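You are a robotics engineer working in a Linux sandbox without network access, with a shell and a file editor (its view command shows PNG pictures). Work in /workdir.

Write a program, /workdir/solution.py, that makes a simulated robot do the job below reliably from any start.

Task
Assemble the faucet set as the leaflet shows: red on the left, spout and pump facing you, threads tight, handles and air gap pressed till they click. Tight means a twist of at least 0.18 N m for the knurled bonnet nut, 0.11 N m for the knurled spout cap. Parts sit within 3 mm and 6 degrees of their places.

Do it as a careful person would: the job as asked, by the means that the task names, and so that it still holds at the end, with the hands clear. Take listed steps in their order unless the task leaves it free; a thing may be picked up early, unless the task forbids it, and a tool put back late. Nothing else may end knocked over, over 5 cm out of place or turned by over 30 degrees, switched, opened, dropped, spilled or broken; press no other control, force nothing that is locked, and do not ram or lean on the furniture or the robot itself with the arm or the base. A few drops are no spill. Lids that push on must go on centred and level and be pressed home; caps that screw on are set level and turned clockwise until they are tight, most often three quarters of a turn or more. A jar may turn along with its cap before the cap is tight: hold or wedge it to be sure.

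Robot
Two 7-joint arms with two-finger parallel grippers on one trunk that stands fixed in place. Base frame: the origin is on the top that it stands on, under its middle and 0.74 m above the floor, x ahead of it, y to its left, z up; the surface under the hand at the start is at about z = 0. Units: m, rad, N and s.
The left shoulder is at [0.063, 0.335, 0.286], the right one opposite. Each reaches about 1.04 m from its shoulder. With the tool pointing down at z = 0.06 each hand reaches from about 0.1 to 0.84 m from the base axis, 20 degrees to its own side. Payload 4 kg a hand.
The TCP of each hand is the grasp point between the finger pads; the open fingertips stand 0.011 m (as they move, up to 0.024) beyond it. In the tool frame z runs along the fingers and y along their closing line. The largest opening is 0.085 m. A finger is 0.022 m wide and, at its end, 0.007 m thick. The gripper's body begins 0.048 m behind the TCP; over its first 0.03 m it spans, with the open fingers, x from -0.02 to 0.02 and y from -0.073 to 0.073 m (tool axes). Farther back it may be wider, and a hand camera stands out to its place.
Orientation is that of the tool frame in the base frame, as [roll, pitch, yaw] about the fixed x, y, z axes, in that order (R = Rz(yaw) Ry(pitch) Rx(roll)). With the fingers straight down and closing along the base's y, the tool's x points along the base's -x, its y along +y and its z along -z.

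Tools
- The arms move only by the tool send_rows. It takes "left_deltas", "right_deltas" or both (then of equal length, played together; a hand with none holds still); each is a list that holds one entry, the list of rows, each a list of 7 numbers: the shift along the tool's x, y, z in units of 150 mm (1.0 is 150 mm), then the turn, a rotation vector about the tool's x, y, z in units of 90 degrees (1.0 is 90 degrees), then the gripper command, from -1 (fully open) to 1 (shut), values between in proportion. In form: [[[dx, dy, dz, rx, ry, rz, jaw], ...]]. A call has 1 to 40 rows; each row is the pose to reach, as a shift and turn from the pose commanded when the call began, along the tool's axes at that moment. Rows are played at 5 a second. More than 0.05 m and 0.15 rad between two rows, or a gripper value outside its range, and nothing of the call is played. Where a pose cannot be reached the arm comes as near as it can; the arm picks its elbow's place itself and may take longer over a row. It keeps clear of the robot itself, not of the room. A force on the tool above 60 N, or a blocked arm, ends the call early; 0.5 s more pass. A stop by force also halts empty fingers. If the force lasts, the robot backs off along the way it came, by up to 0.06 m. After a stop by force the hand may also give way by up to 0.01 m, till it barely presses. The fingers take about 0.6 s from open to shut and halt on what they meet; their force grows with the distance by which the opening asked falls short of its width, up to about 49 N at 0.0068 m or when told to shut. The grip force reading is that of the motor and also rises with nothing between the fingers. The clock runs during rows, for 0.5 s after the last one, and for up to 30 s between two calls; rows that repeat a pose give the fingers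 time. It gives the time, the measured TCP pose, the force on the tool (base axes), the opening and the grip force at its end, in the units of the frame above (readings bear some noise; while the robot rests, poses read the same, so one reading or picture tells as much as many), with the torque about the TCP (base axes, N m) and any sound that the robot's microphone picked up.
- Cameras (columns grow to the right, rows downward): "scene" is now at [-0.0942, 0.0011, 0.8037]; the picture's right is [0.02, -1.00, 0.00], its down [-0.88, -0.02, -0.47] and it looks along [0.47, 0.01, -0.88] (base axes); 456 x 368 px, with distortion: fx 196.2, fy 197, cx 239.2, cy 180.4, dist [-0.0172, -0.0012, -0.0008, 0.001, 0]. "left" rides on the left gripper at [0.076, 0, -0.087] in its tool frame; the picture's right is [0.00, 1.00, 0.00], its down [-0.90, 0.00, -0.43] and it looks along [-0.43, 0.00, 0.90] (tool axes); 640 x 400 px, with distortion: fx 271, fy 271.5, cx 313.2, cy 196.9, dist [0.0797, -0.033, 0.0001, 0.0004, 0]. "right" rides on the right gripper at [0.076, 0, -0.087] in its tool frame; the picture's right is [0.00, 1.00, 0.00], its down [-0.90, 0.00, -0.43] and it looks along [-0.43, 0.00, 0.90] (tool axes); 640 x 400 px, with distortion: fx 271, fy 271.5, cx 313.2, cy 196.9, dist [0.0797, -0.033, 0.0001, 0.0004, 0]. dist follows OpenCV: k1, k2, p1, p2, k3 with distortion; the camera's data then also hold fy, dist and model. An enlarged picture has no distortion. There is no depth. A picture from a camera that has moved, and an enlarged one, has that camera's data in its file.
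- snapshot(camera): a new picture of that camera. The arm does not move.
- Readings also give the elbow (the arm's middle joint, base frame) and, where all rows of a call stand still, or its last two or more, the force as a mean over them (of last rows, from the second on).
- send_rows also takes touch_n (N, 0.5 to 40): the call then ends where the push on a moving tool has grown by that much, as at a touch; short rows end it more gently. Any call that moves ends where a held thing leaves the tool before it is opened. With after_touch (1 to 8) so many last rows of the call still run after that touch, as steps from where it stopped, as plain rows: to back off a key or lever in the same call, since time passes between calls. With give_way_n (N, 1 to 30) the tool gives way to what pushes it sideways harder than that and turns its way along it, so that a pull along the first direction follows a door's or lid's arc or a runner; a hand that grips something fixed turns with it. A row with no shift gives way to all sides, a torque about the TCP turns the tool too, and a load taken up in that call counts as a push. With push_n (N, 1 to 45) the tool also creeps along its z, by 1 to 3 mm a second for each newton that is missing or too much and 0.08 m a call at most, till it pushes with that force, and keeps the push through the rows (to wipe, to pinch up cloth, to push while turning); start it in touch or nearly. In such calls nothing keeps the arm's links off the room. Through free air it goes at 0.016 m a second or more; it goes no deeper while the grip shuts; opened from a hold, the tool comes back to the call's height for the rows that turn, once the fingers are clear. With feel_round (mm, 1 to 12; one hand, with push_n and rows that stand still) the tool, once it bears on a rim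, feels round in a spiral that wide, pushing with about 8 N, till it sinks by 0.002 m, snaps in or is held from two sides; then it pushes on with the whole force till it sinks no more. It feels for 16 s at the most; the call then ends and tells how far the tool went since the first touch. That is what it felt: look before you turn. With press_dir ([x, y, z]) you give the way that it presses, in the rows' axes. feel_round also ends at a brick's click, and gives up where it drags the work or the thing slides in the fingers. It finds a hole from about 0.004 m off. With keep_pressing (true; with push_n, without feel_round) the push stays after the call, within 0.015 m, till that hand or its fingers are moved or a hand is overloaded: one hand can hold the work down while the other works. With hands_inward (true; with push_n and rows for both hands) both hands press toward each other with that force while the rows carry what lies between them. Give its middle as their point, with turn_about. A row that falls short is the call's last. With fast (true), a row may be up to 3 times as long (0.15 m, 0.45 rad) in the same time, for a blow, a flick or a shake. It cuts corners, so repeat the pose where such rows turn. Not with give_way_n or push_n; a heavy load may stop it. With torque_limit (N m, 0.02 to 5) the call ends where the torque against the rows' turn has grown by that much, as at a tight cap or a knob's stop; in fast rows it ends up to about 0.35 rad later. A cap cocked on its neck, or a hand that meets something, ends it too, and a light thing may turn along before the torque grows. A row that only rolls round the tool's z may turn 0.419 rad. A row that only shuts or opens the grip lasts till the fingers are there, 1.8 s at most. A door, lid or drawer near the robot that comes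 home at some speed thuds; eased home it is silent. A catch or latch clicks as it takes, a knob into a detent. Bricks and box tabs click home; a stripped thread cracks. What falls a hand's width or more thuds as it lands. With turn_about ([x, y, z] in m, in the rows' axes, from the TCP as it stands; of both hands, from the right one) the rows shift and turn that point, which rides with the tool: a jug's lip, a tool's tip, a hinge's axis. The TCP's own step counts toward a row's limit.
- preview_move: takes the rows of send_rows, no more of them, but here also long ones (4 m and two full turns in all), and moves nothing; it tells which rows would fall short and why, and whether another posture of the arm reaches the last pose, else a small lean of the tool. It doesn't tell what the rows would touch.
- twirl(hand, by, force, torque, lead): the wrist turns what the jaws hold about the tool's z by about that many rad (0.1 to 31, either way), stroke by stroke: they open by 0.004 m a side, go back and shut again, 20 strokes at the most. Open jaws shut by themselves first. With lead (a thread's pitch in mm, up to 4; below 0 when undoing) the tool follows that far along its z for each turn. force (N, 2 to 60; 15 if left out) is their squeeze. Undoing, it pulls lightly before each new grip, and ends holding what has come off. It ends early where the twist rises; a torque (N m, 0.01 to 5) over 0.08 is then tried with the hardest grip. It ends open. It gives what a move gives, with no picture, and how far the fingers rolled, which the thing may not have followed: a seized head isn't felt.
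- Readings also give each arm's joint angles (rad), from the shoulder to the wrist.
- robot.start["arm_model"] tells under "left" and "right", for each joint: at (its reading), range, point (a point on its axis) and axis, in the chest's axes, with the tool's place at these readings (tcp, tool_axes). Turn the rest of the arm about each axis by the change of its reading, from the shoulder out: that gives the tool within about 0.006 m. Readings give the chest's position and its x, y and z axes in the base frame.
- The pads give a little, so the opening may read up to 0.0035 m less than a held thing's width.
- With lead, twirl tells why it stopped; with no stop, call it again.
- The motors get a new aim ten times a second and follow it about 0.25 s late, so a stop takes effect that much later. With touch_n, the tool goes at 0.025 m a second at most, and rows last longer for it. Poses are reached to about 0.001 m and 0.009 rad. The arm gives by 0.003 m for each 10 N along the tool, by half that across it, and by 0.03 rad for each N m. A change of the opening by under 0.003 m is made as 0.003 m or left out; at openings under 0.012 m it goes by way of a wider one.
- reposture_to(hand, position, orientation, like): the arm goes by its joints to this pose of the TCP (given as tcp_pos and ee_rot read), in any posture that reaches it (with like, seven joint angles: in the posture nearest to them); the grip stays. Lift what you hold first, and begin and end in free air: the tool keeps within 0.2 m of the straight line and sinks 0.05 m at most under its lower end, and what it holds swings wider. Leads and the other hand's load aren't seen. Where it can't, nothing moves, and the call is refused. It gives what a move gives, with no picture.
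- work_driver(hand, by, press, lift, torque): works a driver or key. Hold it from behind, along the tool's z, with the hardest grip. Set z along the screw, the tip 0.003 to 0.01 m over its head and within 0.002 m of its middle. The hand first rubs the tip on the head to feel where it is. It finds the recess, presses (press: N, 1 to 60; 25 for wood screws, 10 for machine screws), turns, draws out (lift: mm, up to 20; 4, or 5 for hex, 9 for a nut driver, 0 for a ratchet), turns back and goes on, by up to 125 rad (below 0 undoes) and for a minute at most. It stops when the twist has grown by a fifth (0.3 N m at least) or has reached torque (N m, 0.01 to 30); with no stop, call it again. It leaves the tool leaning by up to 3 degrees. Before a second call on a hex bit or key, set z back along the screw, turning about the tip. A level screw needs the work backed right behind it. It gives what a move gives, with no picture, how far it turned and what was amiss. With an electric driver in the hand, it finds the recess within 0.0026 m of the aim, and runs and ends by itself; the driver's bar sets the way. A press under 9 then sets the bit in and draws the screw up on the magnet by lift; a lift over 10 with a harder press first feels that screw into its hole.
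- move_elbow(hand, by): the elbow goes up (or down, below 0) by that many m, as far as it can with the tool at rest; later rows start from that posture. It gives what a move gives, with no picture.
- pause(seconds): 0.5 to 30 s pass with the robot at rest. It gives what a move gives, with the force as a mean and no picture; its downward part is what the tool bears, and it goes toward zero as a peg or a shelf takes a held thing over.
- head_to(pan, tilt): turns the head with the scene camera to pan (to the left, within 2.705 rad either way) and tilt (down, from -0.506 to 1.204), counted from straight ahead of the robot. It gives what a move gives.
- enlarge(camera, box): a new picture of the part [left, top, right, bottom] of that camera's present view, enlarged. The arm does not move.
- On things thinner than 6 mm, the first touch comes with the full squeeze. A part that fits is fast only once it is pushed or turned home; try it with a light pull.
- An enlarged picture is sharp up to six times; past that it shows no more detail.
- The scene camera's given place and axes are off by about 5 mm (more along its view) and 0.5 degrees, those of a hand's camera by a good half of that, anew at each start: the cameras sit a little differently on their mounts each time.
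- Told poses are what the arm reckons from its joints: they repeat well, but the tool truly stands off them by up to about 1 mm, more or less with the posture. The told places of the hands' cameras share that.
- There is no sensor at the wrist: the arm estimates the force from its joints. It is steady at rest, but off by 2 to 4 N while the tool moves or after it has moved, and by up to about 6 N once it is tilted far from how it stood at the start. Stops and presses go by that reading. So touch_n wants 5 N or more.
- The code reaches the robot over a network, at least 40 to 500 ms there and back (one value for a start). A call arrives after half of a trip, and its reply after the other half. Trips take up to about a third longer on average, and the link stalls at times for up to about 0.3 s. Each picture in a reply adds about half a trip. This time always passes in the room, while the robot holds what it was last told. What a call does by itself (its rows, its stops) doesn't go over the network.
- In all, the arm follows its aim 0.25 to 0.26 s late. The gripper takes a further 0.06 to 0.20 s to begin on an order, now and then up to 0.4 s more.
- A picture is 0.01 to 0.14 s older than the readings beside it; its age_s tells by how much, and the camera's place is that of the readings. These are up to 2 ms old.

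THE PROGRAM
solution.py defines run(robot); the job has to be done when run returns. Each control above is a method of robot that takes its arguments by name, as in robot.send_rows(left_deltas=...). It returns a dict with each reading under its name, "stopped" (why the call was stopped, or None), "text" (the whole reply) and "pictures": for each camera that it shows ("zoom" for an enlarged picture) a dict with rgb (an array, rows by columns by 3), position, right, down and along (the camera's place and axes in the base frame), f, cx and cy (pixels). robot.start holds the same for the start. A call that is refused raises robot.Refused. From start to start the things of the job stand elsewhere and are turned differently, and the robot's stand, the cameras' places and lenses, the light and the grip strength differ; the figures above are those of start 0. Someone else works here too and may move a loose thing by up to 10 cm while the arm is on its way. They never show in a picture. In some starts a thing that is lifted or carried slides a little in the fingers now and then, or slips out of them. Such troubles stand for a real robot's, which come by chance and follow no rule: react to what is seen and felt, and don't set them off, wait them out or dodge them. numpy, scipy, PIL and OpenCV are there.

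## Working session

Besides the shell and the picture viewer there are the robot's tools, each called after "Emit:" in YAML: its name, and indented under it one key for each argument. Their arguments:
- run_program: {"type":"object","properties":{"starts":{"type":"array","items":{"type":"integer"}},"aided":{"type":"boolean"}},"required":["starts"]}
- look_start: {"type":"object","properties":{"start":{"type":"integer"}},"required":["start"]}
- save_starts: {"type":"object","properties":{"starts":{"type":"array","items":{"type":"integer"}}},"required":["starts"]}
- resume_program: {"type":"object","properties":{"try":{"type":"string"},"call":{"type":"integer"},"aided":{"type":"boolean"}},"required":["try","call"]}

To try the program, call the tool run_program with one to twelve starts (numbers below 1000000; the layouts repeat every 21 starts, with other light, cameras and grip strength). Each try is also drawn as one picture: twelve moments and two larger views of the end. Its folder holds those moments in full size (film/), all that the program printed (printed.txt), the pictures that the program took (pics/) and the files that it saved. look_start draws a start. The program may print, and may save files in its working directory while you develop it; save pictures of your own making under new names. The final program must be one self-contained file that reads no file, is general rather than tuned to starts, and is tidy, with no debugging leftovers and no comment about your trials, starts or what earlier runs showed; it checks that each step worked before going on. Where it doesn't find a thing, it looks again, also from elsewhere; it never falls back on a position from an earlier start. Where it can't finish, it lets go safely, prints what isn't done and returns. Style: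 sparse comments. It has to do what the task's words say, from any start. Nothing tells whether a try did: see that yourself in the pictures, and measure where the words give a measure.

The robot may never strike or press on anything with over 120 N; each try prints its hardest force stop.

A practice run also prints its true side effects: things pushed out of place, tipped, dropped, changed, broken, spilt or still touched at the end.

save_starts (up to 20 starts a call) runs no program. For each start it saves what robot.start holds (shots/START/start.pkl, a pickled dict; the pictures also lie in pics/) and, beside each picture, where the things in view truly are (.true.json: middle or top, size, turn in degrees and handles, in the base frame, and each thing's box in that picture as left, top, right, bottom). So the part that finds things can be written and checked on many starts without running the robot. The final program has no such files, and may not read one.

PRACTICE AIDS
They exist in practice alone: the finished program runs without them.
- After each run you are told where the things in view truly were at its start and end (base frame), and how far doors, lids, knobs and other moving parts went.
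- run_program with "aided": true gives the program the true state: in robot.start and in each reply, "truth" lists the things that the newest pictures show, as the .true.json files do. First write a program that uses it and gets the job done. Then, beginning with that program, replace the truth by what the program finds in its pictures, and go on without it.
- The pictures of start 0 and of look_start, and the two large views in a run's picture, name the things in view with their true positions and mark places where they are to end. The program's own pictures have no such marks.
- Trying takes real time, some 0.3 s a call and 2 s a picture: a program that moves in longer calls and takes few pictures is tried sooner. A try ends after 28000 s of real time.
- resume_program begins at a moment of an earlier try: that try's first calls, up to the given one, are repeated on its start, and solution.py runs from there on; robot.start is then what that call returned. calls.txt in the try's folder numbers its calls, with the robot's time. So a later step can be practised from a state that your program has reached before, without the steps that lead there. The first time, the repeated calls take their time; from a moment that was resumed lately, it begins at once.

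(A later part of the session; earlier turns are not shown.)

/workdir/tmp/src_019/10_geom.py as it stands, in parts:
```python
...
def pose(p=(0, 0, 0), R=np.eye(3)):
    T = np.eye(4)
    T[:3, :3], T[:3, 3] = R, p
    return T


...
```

Emit:
run_program:
  starts: [84,86,87,90,91,92,93,94,98,100,101,102]
  aided: true

```text
start 84: the program ran to its end; ended at 1476 s after 643 calls; force stops 0; side effects: none; picture: runs/019_start84/film.png
truly, at the start (base frame, m): hot cartridge middle [0.541, 0.514, 0.032], turned 137.0 degrees; cold cartridge middle [0.184, -0.298, 0.032], turned -27.0 degrees; deck plate middle [0.13, -0.099, 0.01], turned -82.0 degrees; swivel spout middle [0.436, -0.335, 0.056], turned -90.0 degrees; soap pump collar middle [0.145, 0.205, 0.018], turned -131.0 degrees; soap pump middle [0.494, 0.234, 0.009], turned -170.0 degrees; knurled bonnet nut middle [0.257, 0.38, 0.009], turned -17.0 degrees; hot faucet handle middle [0.461, 0.232, 0.034], turned 53.0 degrees; knurled bonnet nut middle [0.477, -0.119, 0.009], turned -177.0 degrees; cold faucet handle middle [0.602, -0.223, 0.034], turned -175.0 degrees; knurled spout cap middle [0.629, -0.384, 0.012], turned 103.0 degrees; air gap cap middle [0.209, 0.309, 0.009], turned -9.0 degrees; air gap cover middle [0.336, -0.498, 0.023], turned 6.0 degrees; leaflet middle [0.65, 0.102, 0.133], turned -84.0 degrees
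truly, at the end (base frame, m): hot cartridge middle [0.365, 0.15, 0.126], turned -12.0 degrees; deck plate middle [0.366, 0.049, 0.094], turned -90.0 degrees; swivel spout middle [0.283, 0.052, 0.151], turned -91.0 degrees; soap pump collar middle [0.364, 0.228, 0.084], turned -18.0 degrees; soap pump middle [0.333, 0.229, 0.082], turned -92.0 degrees; knurled bonnet nut middle [0.365, -0.05, 0.12], turned -129.0 degrees; hot faucet handle middle [0.365, 0.15, 0.139], turned -90.0 degrees; knurled bonnet nut middle [0.365, 0.15, 0.12], turned 103.0 degrees; cold faucet handle middle [0.364, -0.05, 0.139], turned -90.0 degrees; knurled spout cap middle [0.365, 0.05, 0.181], turned 19.0 degrees; air gap cover middle [0.365, -0.128, 0.111], turned -115.0 degrees
soap pump: the fingers met something on the way down
real 1654 sim 1476 []

start 86: the program ran to its end; ended at 2595 s after 1094 calls; force stops 0; side effects: none; picture: runs/019_start86/film.png
truly, at the start (base frame, m): hot cartridge middle [0.261, 0.059, 0.032], turned 86.0 degrees; cold cartridge middle [0.491, -0.577, 0.032], turned -38.0 degrees; deck plate middle [0.224, -0.105, 0.01], turned -81.0 degrees; swivel spout middle [0.436, -0.485, 0.056], turned -90.0 degrees; soap pump collar middle [0.212, 0.268, 0.018], turned -80.0 degrees; soap pump middle [0.475, 0.292, 0.009], turned 126.0 degrees; knurled bonnet nut middle [0.372, 0.47, 0.009], turned -79.0 degrees; hot faucet handle middle [0.473, 0.174, 0.034], turned 159.0 degrees; knurled bonnet nut middle [0.112, -0.216, 0.009], turned -10.0 degrees; cold faucet handle middle [0.492, -0.354, 0.034], turned -1.0 degrees; knurled spout cap middle [0.389, -0.6, 0.012], turned -74.0 degrees; air gap cap middle [0.422,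 0.356, 0.009], turned 38.0 degrees; air gap cover middle [0.191, -0.335, 0.023], turned 20.0 degrees; cabinet screw box middle [0.52, -0.66, 0.038], turned -6.0 degrees; leaflet middle [0.673, -0.196, 0.133], turned -98.0 degrees; silicone tube middle [0.72, -0.68, 0.145], turned -90.0 degrees
truly, at the end (base frame, m): deck plate middle [0.366, -0.1, 0.094], turned -90.0 degrees; swivel spout middle [0.283, -0.099, 0.151], turned -90.0 degrees; soap pump collar middle [0.364, 0.078, 0.084], turned 142.0 degrees; soap pump middle [0.334, 0.077, 0.082], turned -89.0 degrees; knurled bonnet nut middle [0.365, 0.0, 0.12], turned -82.0 degrees; hot faucet handle middle [0.364, 0.0, 0.139], turned -180.0 degrees; cold faucet handle middle [0.365, -0.2, 0.139], turned 180.0 degrees; knurled spout cap middle [0.365, -0.1, 0.181], turned 83.0 degrees; air gap cap middle [0.365, -0.278, 0.115], turned -157.0 degrees; air gap cover middle [0.365, -0.278, 0.111], turned 20.0 degrees
soap pump: it cannot be taken in a way that fits
soap pump: it cannot be taken in a way that fits
soap pump: it cannot be taken in a way that fits
real 2782 sim 2595 []

start 87: the program ran to its end; ended at 1338 s after 566 calls; force stops 0; side effects: none; picture: runs/019_start87/film.png
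truly, at the start (base frame, m): hot cartridge middle [0.222, 0.248, 0.032], turned -68.0 degrees; cold cartridge middle [0.221, -0.231, 0.032], turned 65.0 degrees; deck plate middle [0.224, 0.071, 0.01], turned -86.0 degrees; swivel spout middle [0.436, -0.335, 0.056], turned -90.0 degrees; soap pump collar middle [0.185, 0.436, 0.018], turned -165.0 degrees; soap pump middle [0.47, 0.435, 0.058], turned -90.0 degrees; knurled bonnet nut middle [0.273, 0.6, 0.009], turned -144.0 degrees; hot faucet handle middle [0.421, 0.339, 0.034], turned 54.0 degrees; knurled bonnet nut middle [0.464, 0.058, 0.009], turned -3.0 degrees; cold faucet handle middle [0.443, -0.197, 0.034], turned -109.0 degrees; knurled spout cap middle [0.069, -0.161, 0.012], turned -148.0 degrees; air gap cap middle [0.402, 0.574, 0.009], turned 11.0 degrees; air gap cover middle [0.165, -0.156, 0.023], turned 55.0 degrees
truly, at the end (base frame, m): hot cartridge middle [0.366, 0.15, 0.126], turned -69.0 degrees; cold cartridge middle [0.366, -0.05, 0.126], turned 51.0 degrees; deck plate middle [0.366, 0.051, 0.094], turned -90.0 degrees; swivel spout middle [0.283, 0.05, 0.151], turned -90.0 degrees; soap pump collar middle [0.365, 0.228, 0.084], turned -139.0 degrees; soap pump middle [0.335, 0.228, 0.082], turned -89.0 degrees; knurled bonnet nut middle [0.365, -0.05, 0.12], turned -15.0 degrees; hot faucet handle middle [0.366, 0.15, 0.139], turned -90.0 degrees; knurled bonnet nut middle [0.365, 0.15, 0.12], turned -20.0 degrees; cold faucet handle middle [0.366, -0.05, 0.139], turned 180.0 degrees; knurled spout cap middle [0.365, 0.05, 0.181], turned 158.0 degrees; air gap cap middle [0.365, -0.128, 0.115], turned 70.0 degrees; air gap cover middle [0.365, -0.128, 0.111], turned 145.0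 degrees
real 1524 sim 1338 []

start 90: the program ran to its end; ended at 1733 s after 707 calls; force stops 0; side effects: none; picture: runs/019_start90/film.png
truly, at the start (base frame, m): hot cartridge middle [0.29, 0.447, 0.032], turned 19.0 degrees; cold cartridge middle [0.457, -0.101, 0.032], turned 113.0 degrees; deck plate middle [0.456, 0.103, 0.01], turned -88.0 degrees; swivel spout middle [0.436, -0.335, 0.056], turned -90.0 degrees; soap pump collar middle [0.202, 0.206, 0.018], turned 27.0 degrees; soap pump middle [0.505, 0.487, 0.009], turned 64.0 degrees; knurled bonnet nut middle [0.197, 0.282, 0.009], turned -115.0 degrees; hot faucet handle middle [0.472, 0.317, 0.034], turned 90.0 degrees; knurled bonnet nut middle [0.275, -0.405, 0.009], turned -114.0 degrees; cold faucet handle middle [0.435, -0.218, 0.034], turned 106.0 degrees; knurled spout cap middle [0.178, -0.391, 0.012], turned -168.0 degrees; air gap cap middle [0.396, 0.555, 0.009], turned -21.0 degrees; air gap cover middle [0.239, -0.289, 0.023], turned 123.0 degrees; leaflet middle [0.607, -0.004, 0.133], turned -91.0 degrees
truly, at the end (base frame, m): hot cartridge middle [0.366, 0.15, 0.126], turned -40.0 degrees; cold cartridge middle [0.365, -0.05, 0.126], turned -6.0 degrees; deck plate middle [0.366, 0.049, 0.094], turned 90.0 degrees; swivel spout middle [0.283, 0.05, 0.151], turned -90.0 degrees; soap pump collar middle [0.365, 0.228, 0.084], turned 20.0 degrees; soap pump middle [0.334, 0.228, 0.082], turned -91.0 degrees; hot faucet handle middle [0.366, 0.15, 0.139], turned 90.0 degrees; cold faucet handle middle [0.365, -0.05, 0.139], turned 180.0 degrees; knurled spout cap middle [0.365, 0.05, 0.181], turned -166.0 degrees; air gap cap middle [0.365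, -0.128, 0.115], turned 54.0 degrees; air gap cover middle [0.365, -0.128, 0.111], turned 167.0 degrees
cold handle: it slipped out of the fingers
cold handle: it slipped out of the fingers
real 1928 sim 1732 []

start 91: the program ran to its end; ended at 1935 s after 767 calls; force stops 0; side effects: none; picture: runs/019_start91/film.png
truly, at the start (base frame, m): hot cartridge middle [0.184, 0.05, 0.032], turned -1.0 degrees; cold cartridge middle [0.476, -0.285, 0.032], turned 126.0 degrees; deck plate middle [0.182, -0.111, 0.01], turned -93.0 degrees; swivel spout middle [0.386, -0.435, 0.056], turned -90.0 degrees; soap pump collar middle [0.075, 0.214, 0.018], turned -45.0 degrees; soap pump middle [0.462, 0.389, 0.009], turned 158.0 degrees; knurled bonnet nut middle [0.22, 0.441, 0.009], turned 45.0 degrees; hot faucet handle middle [0.375, 0.25, 0.034], turned -123.0 degrees; knurled bonnet nut middle [0.372, -0.499, 0.009], turned 48.0 degrees; cold faucet handle middle [0.461, -0.207, 0.034], turned 37.0 degrees; knurled spout cap middle [0.422, -0.367, 0.012], turned -134.0 degrees; air gap cap middle [0.087, 0.042, 0.009], turned -144.0 degrees; air gap cover middle [0.566, -0.445, 0.023], turned -123.0 degrees; leaflet middle [0.628, -0.018, 0.133], turned -88.0 degrees
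truly, at the end (base frame, m): cold cartridge middle [0.315, -0.15, 0.126], turned -24.0 degrees; deck plate middle [0.316, -0.049, 0.094], turned -90.0 degrees; swivel spout middle [0.233, -0.05, 0.151], turned -90.0 degrees; soap pump collar middle [0.319, 0.125, 0.095], turned 86.0 degrees; soap pump middle [0.476, 0.12, 0.016], turned -140.0 degrees; hot faucet handle middle [0.315, 0.05, 0.139], turned -90.0 degrees; cold faucet handle middle [0.315, -0.15, 0.139], turned -90.0 degrees; knurled spout cap middle [0.315, -0.05, 0.181], turned -157.0 degrees; air gap cover middle [0.315, -0.228, 0.111], turned 177.0 degrees
last look: the soap pump is not seen in its place
last look: the soap pump is not seen in its place
last look: the soap pump is not seen in its place
last look: the soap pump is not seen in its place
last look: the soap pump is not seen in its place
last look: the soap pump is not seen in its place
last look: the soap pump is not seen in its place
last look: the soap pump is not seen in its place
last look: the soap pump is not seen in its place
Not done, since it gave up on the last look: last look
real 1956 sim 1935 []

start 92: the program ran to its end; ended at 1635 s after 717 calls; force stops 0; side effects: none; picture: runs/019_start92/film.png
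truly, at the start (base frame, m): hot cartridge middle [0.159, 0.214, 0.032], turned -177.0 degrees; cold cartridge middle [0.556, -0.067, 0.032], turned -49.0 degrees; deck plate middle [0.192, 0.403, 0.01], turned 72.0 degrees; swivel spout middle [0.436, -0.185, 0.056], turned -90.0 degrees; soap pump collar middle [0.577, 0.557, 0.018], turned 85.0 degrees; soap pump middle [0.722, 0.71, 0.009], turned -78.0 degrees; knurled bonnet nut middle [0.301, 0.719, 0.009], turned -35.0 degrees; hot faucet handle middle [0.512, 0.472, 0.034], turned -52.0 degrees; knurled bonnet nut middle [0.501, 0.156, 0.009], turned 22.0 degrees; cold faucet handle middle [0.495, -0.09, 0.034], turned -90.0 degrees; knurled spout cap middle [0.453, 0.034, 0.012], turned -157.0 degrees; air gap cap middle [0.374, 0.489, 0.009], turned 115.0 degrees; air gap cover middle [0.232, -0.016, 0.023], turned 174.0 degrees; leaflet middle [0.639, 0.2, 0.133], turned -90.0 degrees
truly, at the end (base frame, m): cold cartridge middle [0.365, 0.1, 0.126], turned 72.0 degrees; deck plate middle [0.364, 0.2, 0.094], turned -90.0 degrees; swivel spout middle [0.283, 0.199, 0.151], turned -90.0 degrees; soap pump collar middle [0.364, 0.378, 0.084], turned -152.0 degrees; soap pump middle [0.335, 0.373, 0.082], turned -80.0 degrees; knurled bonnet nut middle [0.365, 0.1, 0.12], turned 88.0 degrees; hot faucet handle middle [0.365, 0.3, 0.139], turned 90.0 degrees; knurled bonnet nut middle [0.365, 0.3, 0.12], turned 124.0 degrees; cold faucet handle middle [0.365, 0.1, 0.139], turned -90.0 degrees; knurled spout cap middle [0.365, 0.2, 0.181], turned 165.0 degrees; air gap cap middle [0.365, 0.022, 0.115], turned -20.0 degrees; air gap cover middle [0.365, 0.022, 0.111], turned 54.0 degrees
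deck plate: it slipped out of the fingers
last look: the soap pump is not seen in its place
last look: the soap pump is not seen in its place
last look: the soap pump is not seen in its place
last look: the soap pump is not seen in its place
last look: the soap pump is not seen in its place
last look: the soap pump is not seen in its place
last look: the soap pump is not seen in its place
last look: the soap pump is not seen in its place
last look: the soap pump is not seen in its place
Not done, since it gave up on the last look: last look
real 1722 sim 1635 []

start 93: the program ran to its end; ended at 1488 s after 673 calls; force stops 0; side effects: none; picture: runs/019_start93/film.png
truly, at the start (base frame, m): hot cartridge middle [0.494, 0.261, 0.032], turned -22.0 degrees; cold cartridge middle [0.472, -0.18, 0.032], turned -178.0 degrees; deck plate middle [0.139, 0.085, 0.01], turned -65.0 degrees; swivel spout middle [0.436, -0.335, 0.056], turned -90.0 degrees; soap pump collar middle [0.401, 0.403, 0.02], turned -20.0 degrees; soap pump middle [0.512, 0.489, 0.009], turned 153.0 degrees; hot faucet handle middle [0.405, 0.317, 0.034], turned -91.0 degrees; knurled bonnet nut middle [0.238, -0.16, 0.009], turned 162.0 degrees; cold faucet handle middle [0.495, -0.25, 0.034], turned -92.0 degrees; knurled spout cap middle [0.487, -0.112, 0.012], turned -118.0 degrees; air gap cap middle [0.164, 0.395, 0.009], turned 0.0 degrees; air gap cover middle [0.23, -0.293, 0.023], turned 142.0 degrees; leaflet middle [0.672, 0.024, 0.133], turned -98.0 degrees
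truly, at the end (base frame, m): hot cartridge middle [0.364, 0.15, 0.126], turned 23.0 degrees; cold cartridge middle [0.365, -0.05, 0.126], turned -12.0 degrees; deck plate middle [0.366, 0.051, 0.094], turned 90.0 degrees; swivel spout middle [0.283, 0.05, 0.151], turned -90.0 degrees; soap pump collar middle [0.365, 0.228, 0.084], turned -85.0 degrees; soap pump middle [0.335, 0.228, 0.082], turned -90.0 degrees; hot faucet handle middle [0.364, 0.15, 0.139], turned -90.0 degrees; cold faucet handle middle [0.365, -0.05, 0.139], turned -90.0 degrees; knurled spout cap middle [0.365, 0.05, 0.181], turned -95.0 degrees; air gap cover middle [0.365, -0.128, 0.111], turned 67.0 degrees
real 1654 sim 1488 []

start 94: the program ran to its end; ended at 1924 s after 920 calls; force stops 0; side effects: none; picture: runs/019_start94/film.png
truly, at the start (base frame, m): hot cartridge middle [0.225, 0.331, 0.032], turned 32.0 degrees; cold cartridge middle [0.221, -0.34, 0.032], turned -45.0 degrees; deck plate middle [0.23, -0.04, 0.01], turned 51.0 degrees; swivel spout middle [0.436, -0.385, 0.056], turned -90.0 degrees; soap pump collar middle [0.355, 0.502, 0.018], turned -10.0 degrees; soap pump middle [0.479, 0.538, 0.009], turned -90.0 degrees; knurled bonnet nut middle [0.097, 0.16, 0.009], turned 136.0 degrees; hot faucet handle middle [0.587, 0.313, 0.034], turned -121.0 degrees; knurled bonnet nut middle [0.225, -0.262, 0.009], turned 122.0 degrees; cold faucet handle middle [0.446, -0.263, 0.034], turned -176.0 degrees; knurled spout cap middle [0.59, -0.28, 0.012], turned 60.0 degrees; air gap cap middle [0.609, 0.464, 0.009], turned -51.0 degrees; air gap cover middle [0.358, -0.522, 0.023], turned 89.0 degrees; leaflet middle [0.654, 0.006,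 0.133], turned -92.0 degrees
truly, at the end (base frame, m): deck plate middle [0.364, -0.001, 0.094], turned 90.0 degrees; swivel spout middle [0.283, 0.0, 0.151], turned -90.0 degrees; soap pump collar middle [0.434, 0.007, 0.018], turned -110.0 degrees; soap pump middle [0.331, 0.168, 0.064], turned -81.0 degrees; hot faucet handle middle [0.365, 0.1, 0.139], turned 89.0 degrees; cold faucet handle middle [0.365, -0.1, 0.139], turned 0.0 degrees; knurled spout cap middle [0.365, 0.0, 0.181], turned -112.0 degrees; air gap cap middle [0.365, -0.178, 0.115], turned -52.0 degrees; air gap cover middle [0.365, -0.178, 0.111], turned 118.0 degrees
spout cap: it does not go on
soap pump: it does not sit right
last look: it does not sit right
last look: the soap pump is not seen in its place
last look: the soap pump is not seen in its place
last look: the soap pump is not seen in its place
last look: the soap pump is not seen in its place
last look: the soap pump is not seen in its place
last look: the soap pump is not seen in its place
last look: the soap pump is not seen in its place
last look: the soap pump is not seen in its place
Not done, since it gave up on the last look: last look
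real 2102 sim 1924 ['soap pump']

start 98: the program ran to its end; ended at 1484 s after 795 calls; force stops 0; side effects: none; picture: runs/019_start98/film.png
truly, at the start (base frame, m): hot cartridge middle [0.19, 0.592, 0.032], turned 143.0 degrees; cold cartridge middle [0.328, -0.341, 0.032], turned 170.0 degrees; deck plate middle [0.121, 0.107, 0.01], turned -98.0 degrees; swivel spout middle [0.386, -0.185, 0.056], turned -90.0 degrees; soap pump collar middle [0.497, 0.613, 0.018], turned -54.0 degrees; soap pump middle [0.463, 0.516, 0.009], turned 92.0 degrees; knurled bonnet nut middle [0.285, 0.679, 0.009], turned 72.0 degrees; hot faucet handle middle [0.43, 0.411, 0.034], turned 127.0 degrees; knurled bonnet nut middle [0.24, -0.356, 0.009], turned 135.0 degrees; cold faucet handle middle [0.43, -0.058, 0.034], turned -26.0 degrees; knurled spout cap middle [0.153, -0.103, 0.012], turned 145.0 degrees; air gap cap middle [0.152, 0.339, 0.009], turned -169.0 degrees; air gap cover middle [0.613, -0.047, 0.023], turned 3.0 degrees; leaflet middle [0.603, 0.22, 0.133], turned -92.0 degrees
truly, at the end (base frame, m): hot cartridge middle [0.316, 0.3, 0.126], turned 68.0 degrees; deck plate middle [0.315, 0.201, 0.094], turned -90.0 degrees; swivel spout middle [0.233, 0.197, 0.151], turned -88.0 degrees; soap pump collar middle [0.497, 0.613, 0.018], turned -54.0 degrees; soap pump middle [0.463, 0.516, 0.009], turned 92.0 degrees; knurled bonnet nut middle [0.315, 0.3, 0.12], turned -137.0 degrees; hot faucet handle middle [0.316, 0.3, 0.139], turned 180.0 degrees; cold faucet handle middle [0.315, 0.1, 0.139], turned 90.0 degrees; knurled spout cap middle [0.315, 0.2, 0.181], turned 95.0 degrees; air gap cap middle [0.16, 0.315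, 0.009], turned -177.0 degrees; air gap cover middle [0.613, -0.047, 0.023], turned 3.0 degrees
air gap cap: the arm did not get there
air gap cap: the arm did not get there
air gap cap: the arm did not get there
air gap cap: the arm did not get there
air gap cap: the arm did not get there
air gap cap: the arm did not get there
air gap cap: the arm did not get there
air gap cap: the arm did not get there
air gap cap: the arm did not get there
Not done, since it gave up on the air gap cap: air gap cap, pump collar, air gap cover, soap pump, last look
real 1798 sim 1484 ['air gap cap', 'pump collar', 'air gap cover', 'soap pump']

start 100: the program ran to its end; ended at 1581 s after 693 calls; force stops 0; side effects: none; picture: runs/019_start100/film.png
truly, at the start (base frame, m): hot cartridge middle [0.319, 0.462, 0.032], turned -55.0 degrees; cold cartridge middle [0.102, -0.191, 0.032], turned -18.0 degrees; deck plate middle [0.209, 0.066, 0.01], turned -102.0 degrees; swivel spout middle [0.436, -0.285, 0.056], turned -90.0 degrees; soap pump collar middle [0.251, 0.491, 0.018], turned 86.0 degrees; soap pump middle [0.494, 0.456, 0.009], turned -54.0 degrees; knurled bonnet nut middle [0.219, 0.361, 0.009], turned -70.0 degrees; hot faucet handle middle [0.464, 0.259, 0.034], turned 13.0 degrees; knurled bonnet nut middle [0.256, -0.425, 0.009], turned -142.0 degrees; cold faucet handle middle [0.461, -0.144, 0.034], turned 10.0 degrees; knurled spout cap middle [0.376, -0.175, 0.012], turned -101.0 degrees; air gap cap middle [0.326, 0.574, 0.009], turned 69.0 degrees; air gap cover middle [0.242, -0.35, 0.023], turned 7.0 degrees; leaflet middle [0.662, 0.059, 0.133], turned -79.0 degrees; cabinet screw box middle [0.52, -0.46, 0.038],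 turned -6.0 degrees
truly, at the end (base frame, m): hot cartridge middle [0.366, 0.2, 0.126], turned -114.0 degrees; deck plate middle [0.366, 0.099, 0.094], turned -90.0 degrees; swivel spout middle [0.283, 0.101, 0.151], turned -90.0 degrees; soap pump collar middle [0.365, 0.277, 0.084], turned 108.0 degrees; soap pump middle [0.334, 0.277, 0.082], turned -88.0 degrees; hot faucet handle middle [0.366, 0.2, 0.139], turned -90.0 degrees; cold faucet handle middle [0.366, 0.0, 0.139], turned -90.0 degrees; knurled spout cap middle [0.365, 0.1, 0.181], turned -157.0 degrees; air gap cap middle [0.365, -0.078, 0.115], turned 97.0 degrees; air gap cover middle [0.365, -0.078, 0.111], turned 68.0 degrees
real 1747 sim 1580 []

start 101: the program ran to its end; ended at 1486 s after 626 calls; force stops 0; side effects: none; picture: runs/019_start101/film.png
truly, at the start (base frame, m): hot cartridge middle [0.509, 0.3, 0.032], turned -9.0 degrees; cold cartridge middle [0.409, -0.257, 0.032], turned -13.0 degrees; deck plate middle [0.166, -0.143, 0.01], turned -136.0 degrees; swivel spout middle [0.386, -0.435, 0.056], turned -90.0 degrees; soap pump collar middle [0.137, 0.053, 0.018], turned -102.0 degrees; soap pump middle [0.463, 0.361, 0.009], turned 108.0 degrees; knurled bonnet nut middle [0.403, -0.014, 0.009], turned 47.0 degrees; hot faucet handle middle [0.523, 0.197, 0.034], turned -111.0 degrees; knurled bonnet nut middle [0.46, -0.167, 0.009], turned -8.0 degrees; cold faucet handle middle [0.423, -0.337, 0.034], turned -115.0 degrees; knurled spout cap middle [0.163, -0.456, 0.012], turned -93.0 degrees; air gap cap middle [0.343, 0.213, 0.009], turned -14.0 degrees; air gap cover middle [0.317, -0.553, 0.023], turned 134.0 degrees
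truly, at the end (base frame, m): hot cartridge middle [0.315, 0.05, 0.126], turned -8.0 degrees; cold cartridge middle [0.315, -0.15, 0.126], turned -57.0 degrees; deck plate middle [0.314, -0.049, 0.094], turned 90.0 degrees; swivel spout middle [0.233, -0.049, 0.151], turned -90.0 degrees; soap pump collar middle [0.314, 0.128, 0.084], turned 17.0 degrees; soap pump middle [0.283, 0.128, 0.082], turned -90.0 degrees; knurled bonnet nut middle [0.315, -0.15, 0.12], turned 177.0 degrees; hot faucet handle middle [0.315, 0.05, 0.139], turned 89.0 degrees; knurled bonnet nut middle [0.315, 0.05, 0.12], turned -176.0 degrees; cold faucet handle middle [0.315, -0.15, 0.139], turned -90.0 degrees; knurled spout cap middle [0.315, -0.05, 0.181], turned 92.0 degrees; air gap cap middle [0.315, -0.228, 0.115], turned -58.0 degrees; air gap cover middle [0.315, -0.228, 0.111], turned -46.0 degrees
real 1630 sim 1486 []

start 102: the program ran to its end; ended at 1395 s after 692 calls; force stops 0; side effects: none; picture: runs/019_start102/film.png
truly, at the start (base frame, m): cold cartridge middle [0.203, -0.134, 0.032], turned 135.0 degrees; deck plate middle [0.111, 0.028, 0.01], turned 80.0 degrees; swivel spout middle [0.386, -0.185, 0.056], turned -90.0 degrees; soap pump collar middle [0.53, 0.497, 0.018], turned 177.0 degrees; soap pump middle [0.444, 0.67, 0.009], turned -6.0 degrees; hot faucet handle middle [0.381, 0.482, 0.034], turned -51.0 degrees; knurled bonnet nut middle [0.591, -0.167, 0.009], turned -92.0 degrees; cold faucet handle middle [0.467, -0.096, 0.034], turned -61.0 degrees; knurled spout cap middle [0.374, -0.251, 0.012], turned -177.0 degrees; air gap cap middle [0.558, 0.561, 0.009], turned 152.0 degrees; air gap cover middle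 [0.203, -0.038, 0.023], turned 171.0 degrees; leaflet middle [0.558, 0.188, 0.133], turned -105.0 degrees; pocket screw box middle [0.45, 0.76, 0.038], turned 5.0 degrees
truly, at the end (base frame, m): deck plate middle [0.316, 0.201, 0.094], turned 90.0 degrees; swivel spout middle [0.233, 0.201, 0.151], turned -90.0 degrees; soap pump collar middle [0.314, 0.379, 0.084], turned -149.0 degrees; soap pump middle [0.285, 0.387, 0.082], turned -106.0 degrees; hot faucet handle middle [0.316, 0.3, 0.139], turned -180.0 degrees; cold faucet handle middle [0.315, 0.1, 0.139], turned 0.0 degrees; knurled spout cap middle [0.315, 0.2, 0.181], turned 23.0 degrees; air gap cap middle [0.315, 0.022, 0.115], turned -163.0 degrees; air gap cover middle [0.315, 0.022, 0.111], turned 51.0 degrees
soap pump: the fingers met something on the way down
soap pump: the fingers met something on the way down
soap pump: the fingers met something on the way down
soap pump: the fingers met something on the way down
soap pump: the fingers met something on the way down
soap pump: the fingers met something on the way down
soap pump: the fingers met something on the way down
soap pump: the fingers met something on the way down
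soap pump: the fingers met something on the way down
Not done, since it gave up on the soap pump: soap pump, last look
real 1563 sim 1395 []
```

```bash
cd /workdir
cat > tmp/job.sh <<'E'
#!/bin/bash
# job.sh run 'job name' lines [width] : compact log from the first start of that job
awk -v j="===== $2 real" 'index($0,j)==1{f=1} f' runs/$1/log.txt | sed -E 's/ t[0-9]+ / /; s/; the commanded pose.*//; s/ +/ /g; s/\[ /[/g' | grep -vE "${5:-sight_place|confirm True}" | cut -c1-${4:-165} | head -$3
E
chmod +x tmp/job.sh; for s in 91 92; do echo "#### $s"; tmp/job.sh 019_start$s 'soap pump' 24; done
```

```text
#### 91
===== soap pump real 1653
583 approach left w7 open 21 tilt 38 cost 7.2 1.2 seats False at [494.2 427.1 30. ] slide [0. 0. 0.]
585 reach_in miss [-0.5 -0.5 -0.1]
589 load w8.0 moved [-0.3 -1.2 0.2] [0.1 -0.4 0.3] like 0.88 0.97 0.89 w7.9 #0 err[-0.6 -0.6 0. ] lean 90/90
 > 591 preview_move carry lay_down left hand would fall short: row 32 (row 32: the arm would meet the other arm; short by 0.015 m and 2.094 rad; another posture of t
 > 592 preview_move carry lay_down left hand would fall short: row 27, 28, 29, 32, 33 (row 27: joint 6 at its end (1 is at the shoulder); short by 0.027 m and 0.192 
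 > 593 preview_move carry lay_down left hand would fall short: row 33 (row 33: the arm would meet the other arm; short by 0.04 m and 3.002 rad; another posture of th
 > 594 preview_move carry lay_down left hand would fall short: row 11, 12, 13, 14, 20, 21, 22, 23, 24, 25, 26, 27, 31 (row 11: joint 6 at its end (1 is at the should
 > 595 preview_move carry lay_down left hand would fall short: row 6 (row 6: joint 6 at its end (1 is at the shoulder); short by 0.046 m and 0.0 rad; no clear postur
 > 601 reposture_to jump travel 
602 load w8.0 moved [0.5 -0. 1.5] [-0.1 -0.8 0.8] like 0.91 0.97 0.88 w7.7 #1 err[-1.5 1.2 -0.7] lean 90/90
 > 603 send_rows play line stopped in row 23 (left hand): touch
605 lay_down 
613 approach left w26 open 40 tilt 15 cost 6.0 0.9 seats True at [71.5 -152. 28.6] slide [0. 0. 0.]
615 reach_in miss [-0.5 -0.6 -0.5]
619 load w25.6 moved [-0.1 -0.2 0.1] [0. 0.3 -0. ] like 0.92 0.99 0.75 w7.2 #0 err[-0.4 0.1 0. ] lean 90/90
623 load w25.6 moved [-0.4 -0.3 -0.2] [0.2 0.6 -0.3] like 0.96 0.68 0.75 w7.9 #1 err[-0.8 0.6 0.5] lean 1/0
627 load w25.6 moved [0. 0. -0.] [0. 0. 0.] like 0.96 0.70 0.75 w7.5 #0 err[-0.2 0.6 0.7] lean 0/1
 feel went [0.2 -1.5 -65. ] tip 97.4 foot 40.9 F [0.7 -0.5 3. ] [62. -19. -24.]
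 > 630 send_rows play line stopped in row 5 (left hand): touch
 feel went [0.1 0.1 -2.5] tip 94.9 foot 38.5 F [0.2 -0.7 3.4] [35. -12. -24.]
632 load w25.6 moved [0. 0. -0.] [0. 0. 0.] like 0.70 0.76 0.47 w3.5 #0 err[-0.9 0.6 0.6] lean 0/1
632 sink True tilt 76 off [0.6 -0.2 -1.2] F [0.5 -0.3 2. ] TRUE [-30. 177. 93.] yaw -90.0 tilt 1 z [0.038, 0.148]
635 inspect True like 0.51 0.25 0.60 w0.8 #0 off [-0. 0.1 -0.9] lean 0.4 yaw 0.1 TRUE [168. 166. 18.] yaw 153.0 tilt 82 z [-0.006, 0.042]
#### 92
===== soap pump real 1517
563 approach left w26 open 40 tilt 30 cost 6.1 2.6 seats True at [690.2 672. 30.9] slide [0. 0. 0.]
565 reach_in miss [-0.2 -0.1 -0.3]
569 load w25.6 moved [-0.1 0.7 0.4] [-0.1 -0.6 0.1] like 0.93 1.00 0.75 w7.7 #0 err[-0.6 0. -0.8] lean 89/90
573 load w25.6 moved [-0.1 -0.5 0.2] [0.4 -1.2 -0.1] like 0.94 0.93 0.75 w7.3 #1 err[0.1 -1.4 0.7] lean 1/1
577 load w25.6 moved [-0.3 -0.2 -0.6] [0.1 0.1 0. ] like 0.94 0.95 0.75 w7.6 #1 err[-0.4 -1.2 0.6] lean 0/2
 feel went [-0.7 0.9 -66.5] tip 109.7 foot 40.7 F [1.5 -1.6 -0.2] [12. -2. -21.]
 > 580 send_rows play line stopped in row 9 (left hand): touch
 feel went [-0.1 0.3 -9.8] tip 99.9 foot 31.0 F [-0.5 0.2 2. ] [14. -15. 7.]
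582 load w25.6 moved [-0. -0. -0.] [0. 0. 0.] like 0.85 0.72 0.44 w4.1 #0 err[-0.7 -0.6 1.1] lean 0/2
582 sink True tilt 58 off [-0.9 0.6 -8.8] F [-0.3 0.3 1. ] TRUE [-31. 178. 85.] yaw -90.0 tilt 2 z [0.03, 0.14]
585 inspect True like 0.77 0.77 0.61 w4.5 #0 off [-0.3 1.2 0.7] lean 0.5 yaw 2.2 TRUE [-30. 173. 82.] yaw -80.0 tilt 0 z [0.027, 0.136]
589 inspect True like 0.98 1.00 0.78 w9.7 #0 off [-0.6 0.2 -2.3] lean 0.7 yaw 0.4 TRUE [-82. -1. 151.] yaw -90.0 tilt 1 z [0.101, 0.201]
597 inspect False like 0.98 0.94 1.00 w10.4 #1 / 0.99 0.99 1.00 w10.5 #1 off [-3.6 5.5 -3.6] lean 3.2 yaw 10.2 TRUE [-30. 173. 82.] yaw -80.0 tilt 0 z [0.027, 0.136]
603 inspect True like 0.98 1.00 0.67 w9.0 #0 off [-1.4 1. -1.9] lean 0.7 yaw 0.4 TRUE [-82. -1. 151.] yaw -90.0 tilt 1 z [0.101, 0.201]
611 inspect False like 1.00 1.00 1.00 w10.5 #0 / 0.99 0.98 1.00 w10.6 #0 off [-3. 5.4 -4.1] lean 3.4 yaw 10.1 TRUE [-30. 173. 82.] yaw -80.0 tilt 0 z [0.027, 0.136]
617 inspect True like 0.99 1.00 0.78 w9.7 #0 off [-0.7 0.4 -2.3] lean 0.7 yaw 0.4 TRUE [-82. -1. 151.] yaw -90.0 tilt 1 z [0.101, 0.201]
625 inspect False like 0.99 1.00 1.00 w10.6 #0 / 1.00 0.99 1.00 w10.6 #0 off [-3.6 5.7 -3.7] lean 3.3 yaw 10.1 TRUE [-30. 173. 82.] yaw -80.0 tilt 0 z [0.027, 0.136]
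631 inspect True like 0.98 1.00 0.68 w9.1 #0 off [-1.4 1. -2. ] lean 0.7 yaw 0.4 TRUE [-82. -1. 151.] yaw -90.0 tilt 1 z [0.101, 0.201]
639 inspect False like 0.99 0.88 1.00 w10.4 #0 / 0.98 0.95 1.00 w10.5 #0 off [-3. 5.6 -4. ] lean 3.5 yaw 10.1 TRUE [-30. 173. 82.] yaw -80.0 tilt 0 z [0.027, 0.136]
645 inspect True like 0.99 1.00 0.78 w9.9 #0 off [-0.9 0.2 -2.3] lean 0.7 yaw 0.4 TRUE [-82. -1. 151.] yaw -90.0 tilt 1 z [0.101, 0.201]
653 inspect False like 0.97 0.96 1.00 w9.7 #0 / 1.00 0.93 1.00 w10.5 #0 off [-3.7 5.9 -3.8] lean 3.4 yaw 10.1 TRUE [-30. 173. 82.] yaw -80.0 tilt 0 z [0.027, 0.136]
659 inspect True like 0.97 1.00 0.67 w8.9 #0 off [-1.2 1.2 -1.9] lean 0.7 yaw 0.4 TRUE [-82. -1. 151.] yaw -90.0 tilt 1 z [0.101, 0.201]
667 inspect False like 1.00 1.00 1.00 w10.4 #0 / 0.96 0.96 1.00 w9.5 #0 off [-2.8 5.7 -3.9] lean 3.5 yaw 10.3 TRUE [-30. 173. 82.] yaw -80.0 tilt 0 z [0.027, 0.136]
```

```bash
cd /workdir; for s in 94 102; do echo "#### $s"; tmp/job.sh 019_start$s 'soap pump' 22; done
```

```text
#### 94
===== soap pump real 1586
616 approach left w0 open 0 tilt 30 cost 13.7 6.2 seats False at [561. 502.9 29.6] slide [-71.2 0. 0. ]
618 reach_in miss [0.4 -0.4 0.1]
 > 626 reposture_to jump travel 
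631 approach left w26 open 40 tilt 15 cost 5.0 0.3 seats True at [391. 514.1 28.7] slide [0. 0. 0.]
633 reach_in miss [0.1 0.5 -0.1]
637 load w25.7 moved [-0.1 1.4 0.2] [-0.2 -0. 0.4] like 0.93 1.00 0.75 w6.9 #0 err[-0.6 -1.1 0.2] lean 90/90
641 load w25.7 moved [-0. 0. -0.] [0. 0. 0.] like 0.86 0.77 0.75 w6.1 #0 err[1.2 -0.6 -0.5] lean 0/0
645 load w25.7 moved [-0.5 -0.2 0.3] [0.2 0. -0.3] like 0.95 0.73 0.75 w6.8 #1 err[1.3 -0.7 0.4] lean 0/0
 feel went [-1.8 -1.2 -69. ] tip 103.8 foot 40.6 F [-1.1 -2.4 -0.1] [34. -9. 21.]
 > 648 send_rows play line stopped in row 9 (left hand): touch
 feel went [-0.4 0. -9.5] tip 94.3 foot 31.2 F [-2.8 -1.6 0.6] [22. -3. 39.]
650 load w25.7 moved [2.5 -0.2 -2.2] [-0.1 2.2 0.5] like 0.76 0.75 0.45 w3.4 #3 / 0.75 0.75 0.44 w3.3 #0 err[1.7 2.8 -1.5] lean 2/0
650 sink True tilt 75 off [0.3 5.5 -9.9] F [-3. -1.6 -1.2] TRUE [-32. 179. 86.] yaw -90.0 tilt 0 z [0.032, 0.141]
 > 652 send_rows play line heard: thud
657 inspect False like 0.53 0.78 0.61 w1.4 #3 / 0.33 0.54 1.00 w-0.4 #0 off [0.6 -1.3 -0.1] lean 0.2 yaw 0.8 TRUE [132. 64. 15.] yaw -161.0 tilt 98 z [-0.012, 0.042]
!!!!! 657 soap pump it does not sit right
===== soap pump real 1683
663 confirm False like 0.48 0.87 0.87 w1.7 #1 / 0.00 0.00 0.00 w-0.1 #0 / 0.00 0.00 0.00 w-0.1 #0 err[-163. 115. 66.5] lean 0/98
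 > 677 reposture_to jump travel 
687 seek soap pump [453. 21.2 13.1] err[2.6 -1.4 -6. ] lean 90/98
 > 691 reposture_to jump travel 
#### 102
===== soap pump real 1375
579 approach left w26 open 40 tilt 0 cost 9.3 0.3 seats True at [470.9 640.9 29.2] slide [0. 0. 0.]
581 reach_in miss [-0.4 0. 0.3]
585 load w25.5 moved [0.3 0.3 0.1] [0.2 0.6 -0.1] like 0.95 1.00 0.66 w7.7 #0 err[-0.6 0.4 -0.5] lean 89/90
589 load w25.5 moved [-0. -0. 0.] [0. 0. 0.] like 0.85 0.69 0.98 w8.5 #0 err[-0.2 -1.3 0. ] lean 0/1
593 load w25.5 moved [-0.2 -0.6 -0.3] [0.6 -0.2 0.1] like 0.90 0.70 0.97 w9.5 #1 err[0.3 -0.1 -1.1] lean 0/1
 feel went [-0.7 0.6 -67.4] tip 97.9 foot 40.3 F [-3.5 -3.8 -1.2] [-29. -30. 73.]
 > 596 send_rows play line stopped in row 9 (left hand): touch
 feel went [0. 0. -8.9] tip 89.0 foot 31.4 F [-3.5 -2.5 0.6] [-4. -5. 72.]
598 load w25.5 moved [-0. -0. -0.] [0. 0. 0.] like 0.89 1.00 0.76 w8.2 #0 err[0.4 -0.5 -0.3] lean 0/0
598 sink True tilt 89 off [0.3 0.2 -7.7] F [-3. -4.9 -1.2] TRUE [-27. 165. 87.] yaw -61.0 tilt 0 z [0.033, 0.142]
601 inspect True like 0.76 0.87 0.76 w5.4 #0 off [0.1 -1. -0.8] lean 0.0 yaw 32.7 TRUE [-28. 193. 82.] yaw -117.0 tilt 0 z [0.027, 0.136]
 > 608 send_rows play line stopped in row 10 (left hand): touch
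!!!!! 608 soap pump the fingers met something on the way down
===== soap pump real 1443
 > 617 send_rows play line stopped in row 10 (left hand): touch
!!!!! 617 soap pump the fingers met something on the way down
===== soap pump real 1460
 > 626 send_rows play line stopped in row 10 (left hand): touch
!!!!! 626 soap pump the fingers met something on the way down
===== soap pump real 1471
 > 636 send_rows play line stopped in row 9 (left hand): touch
```

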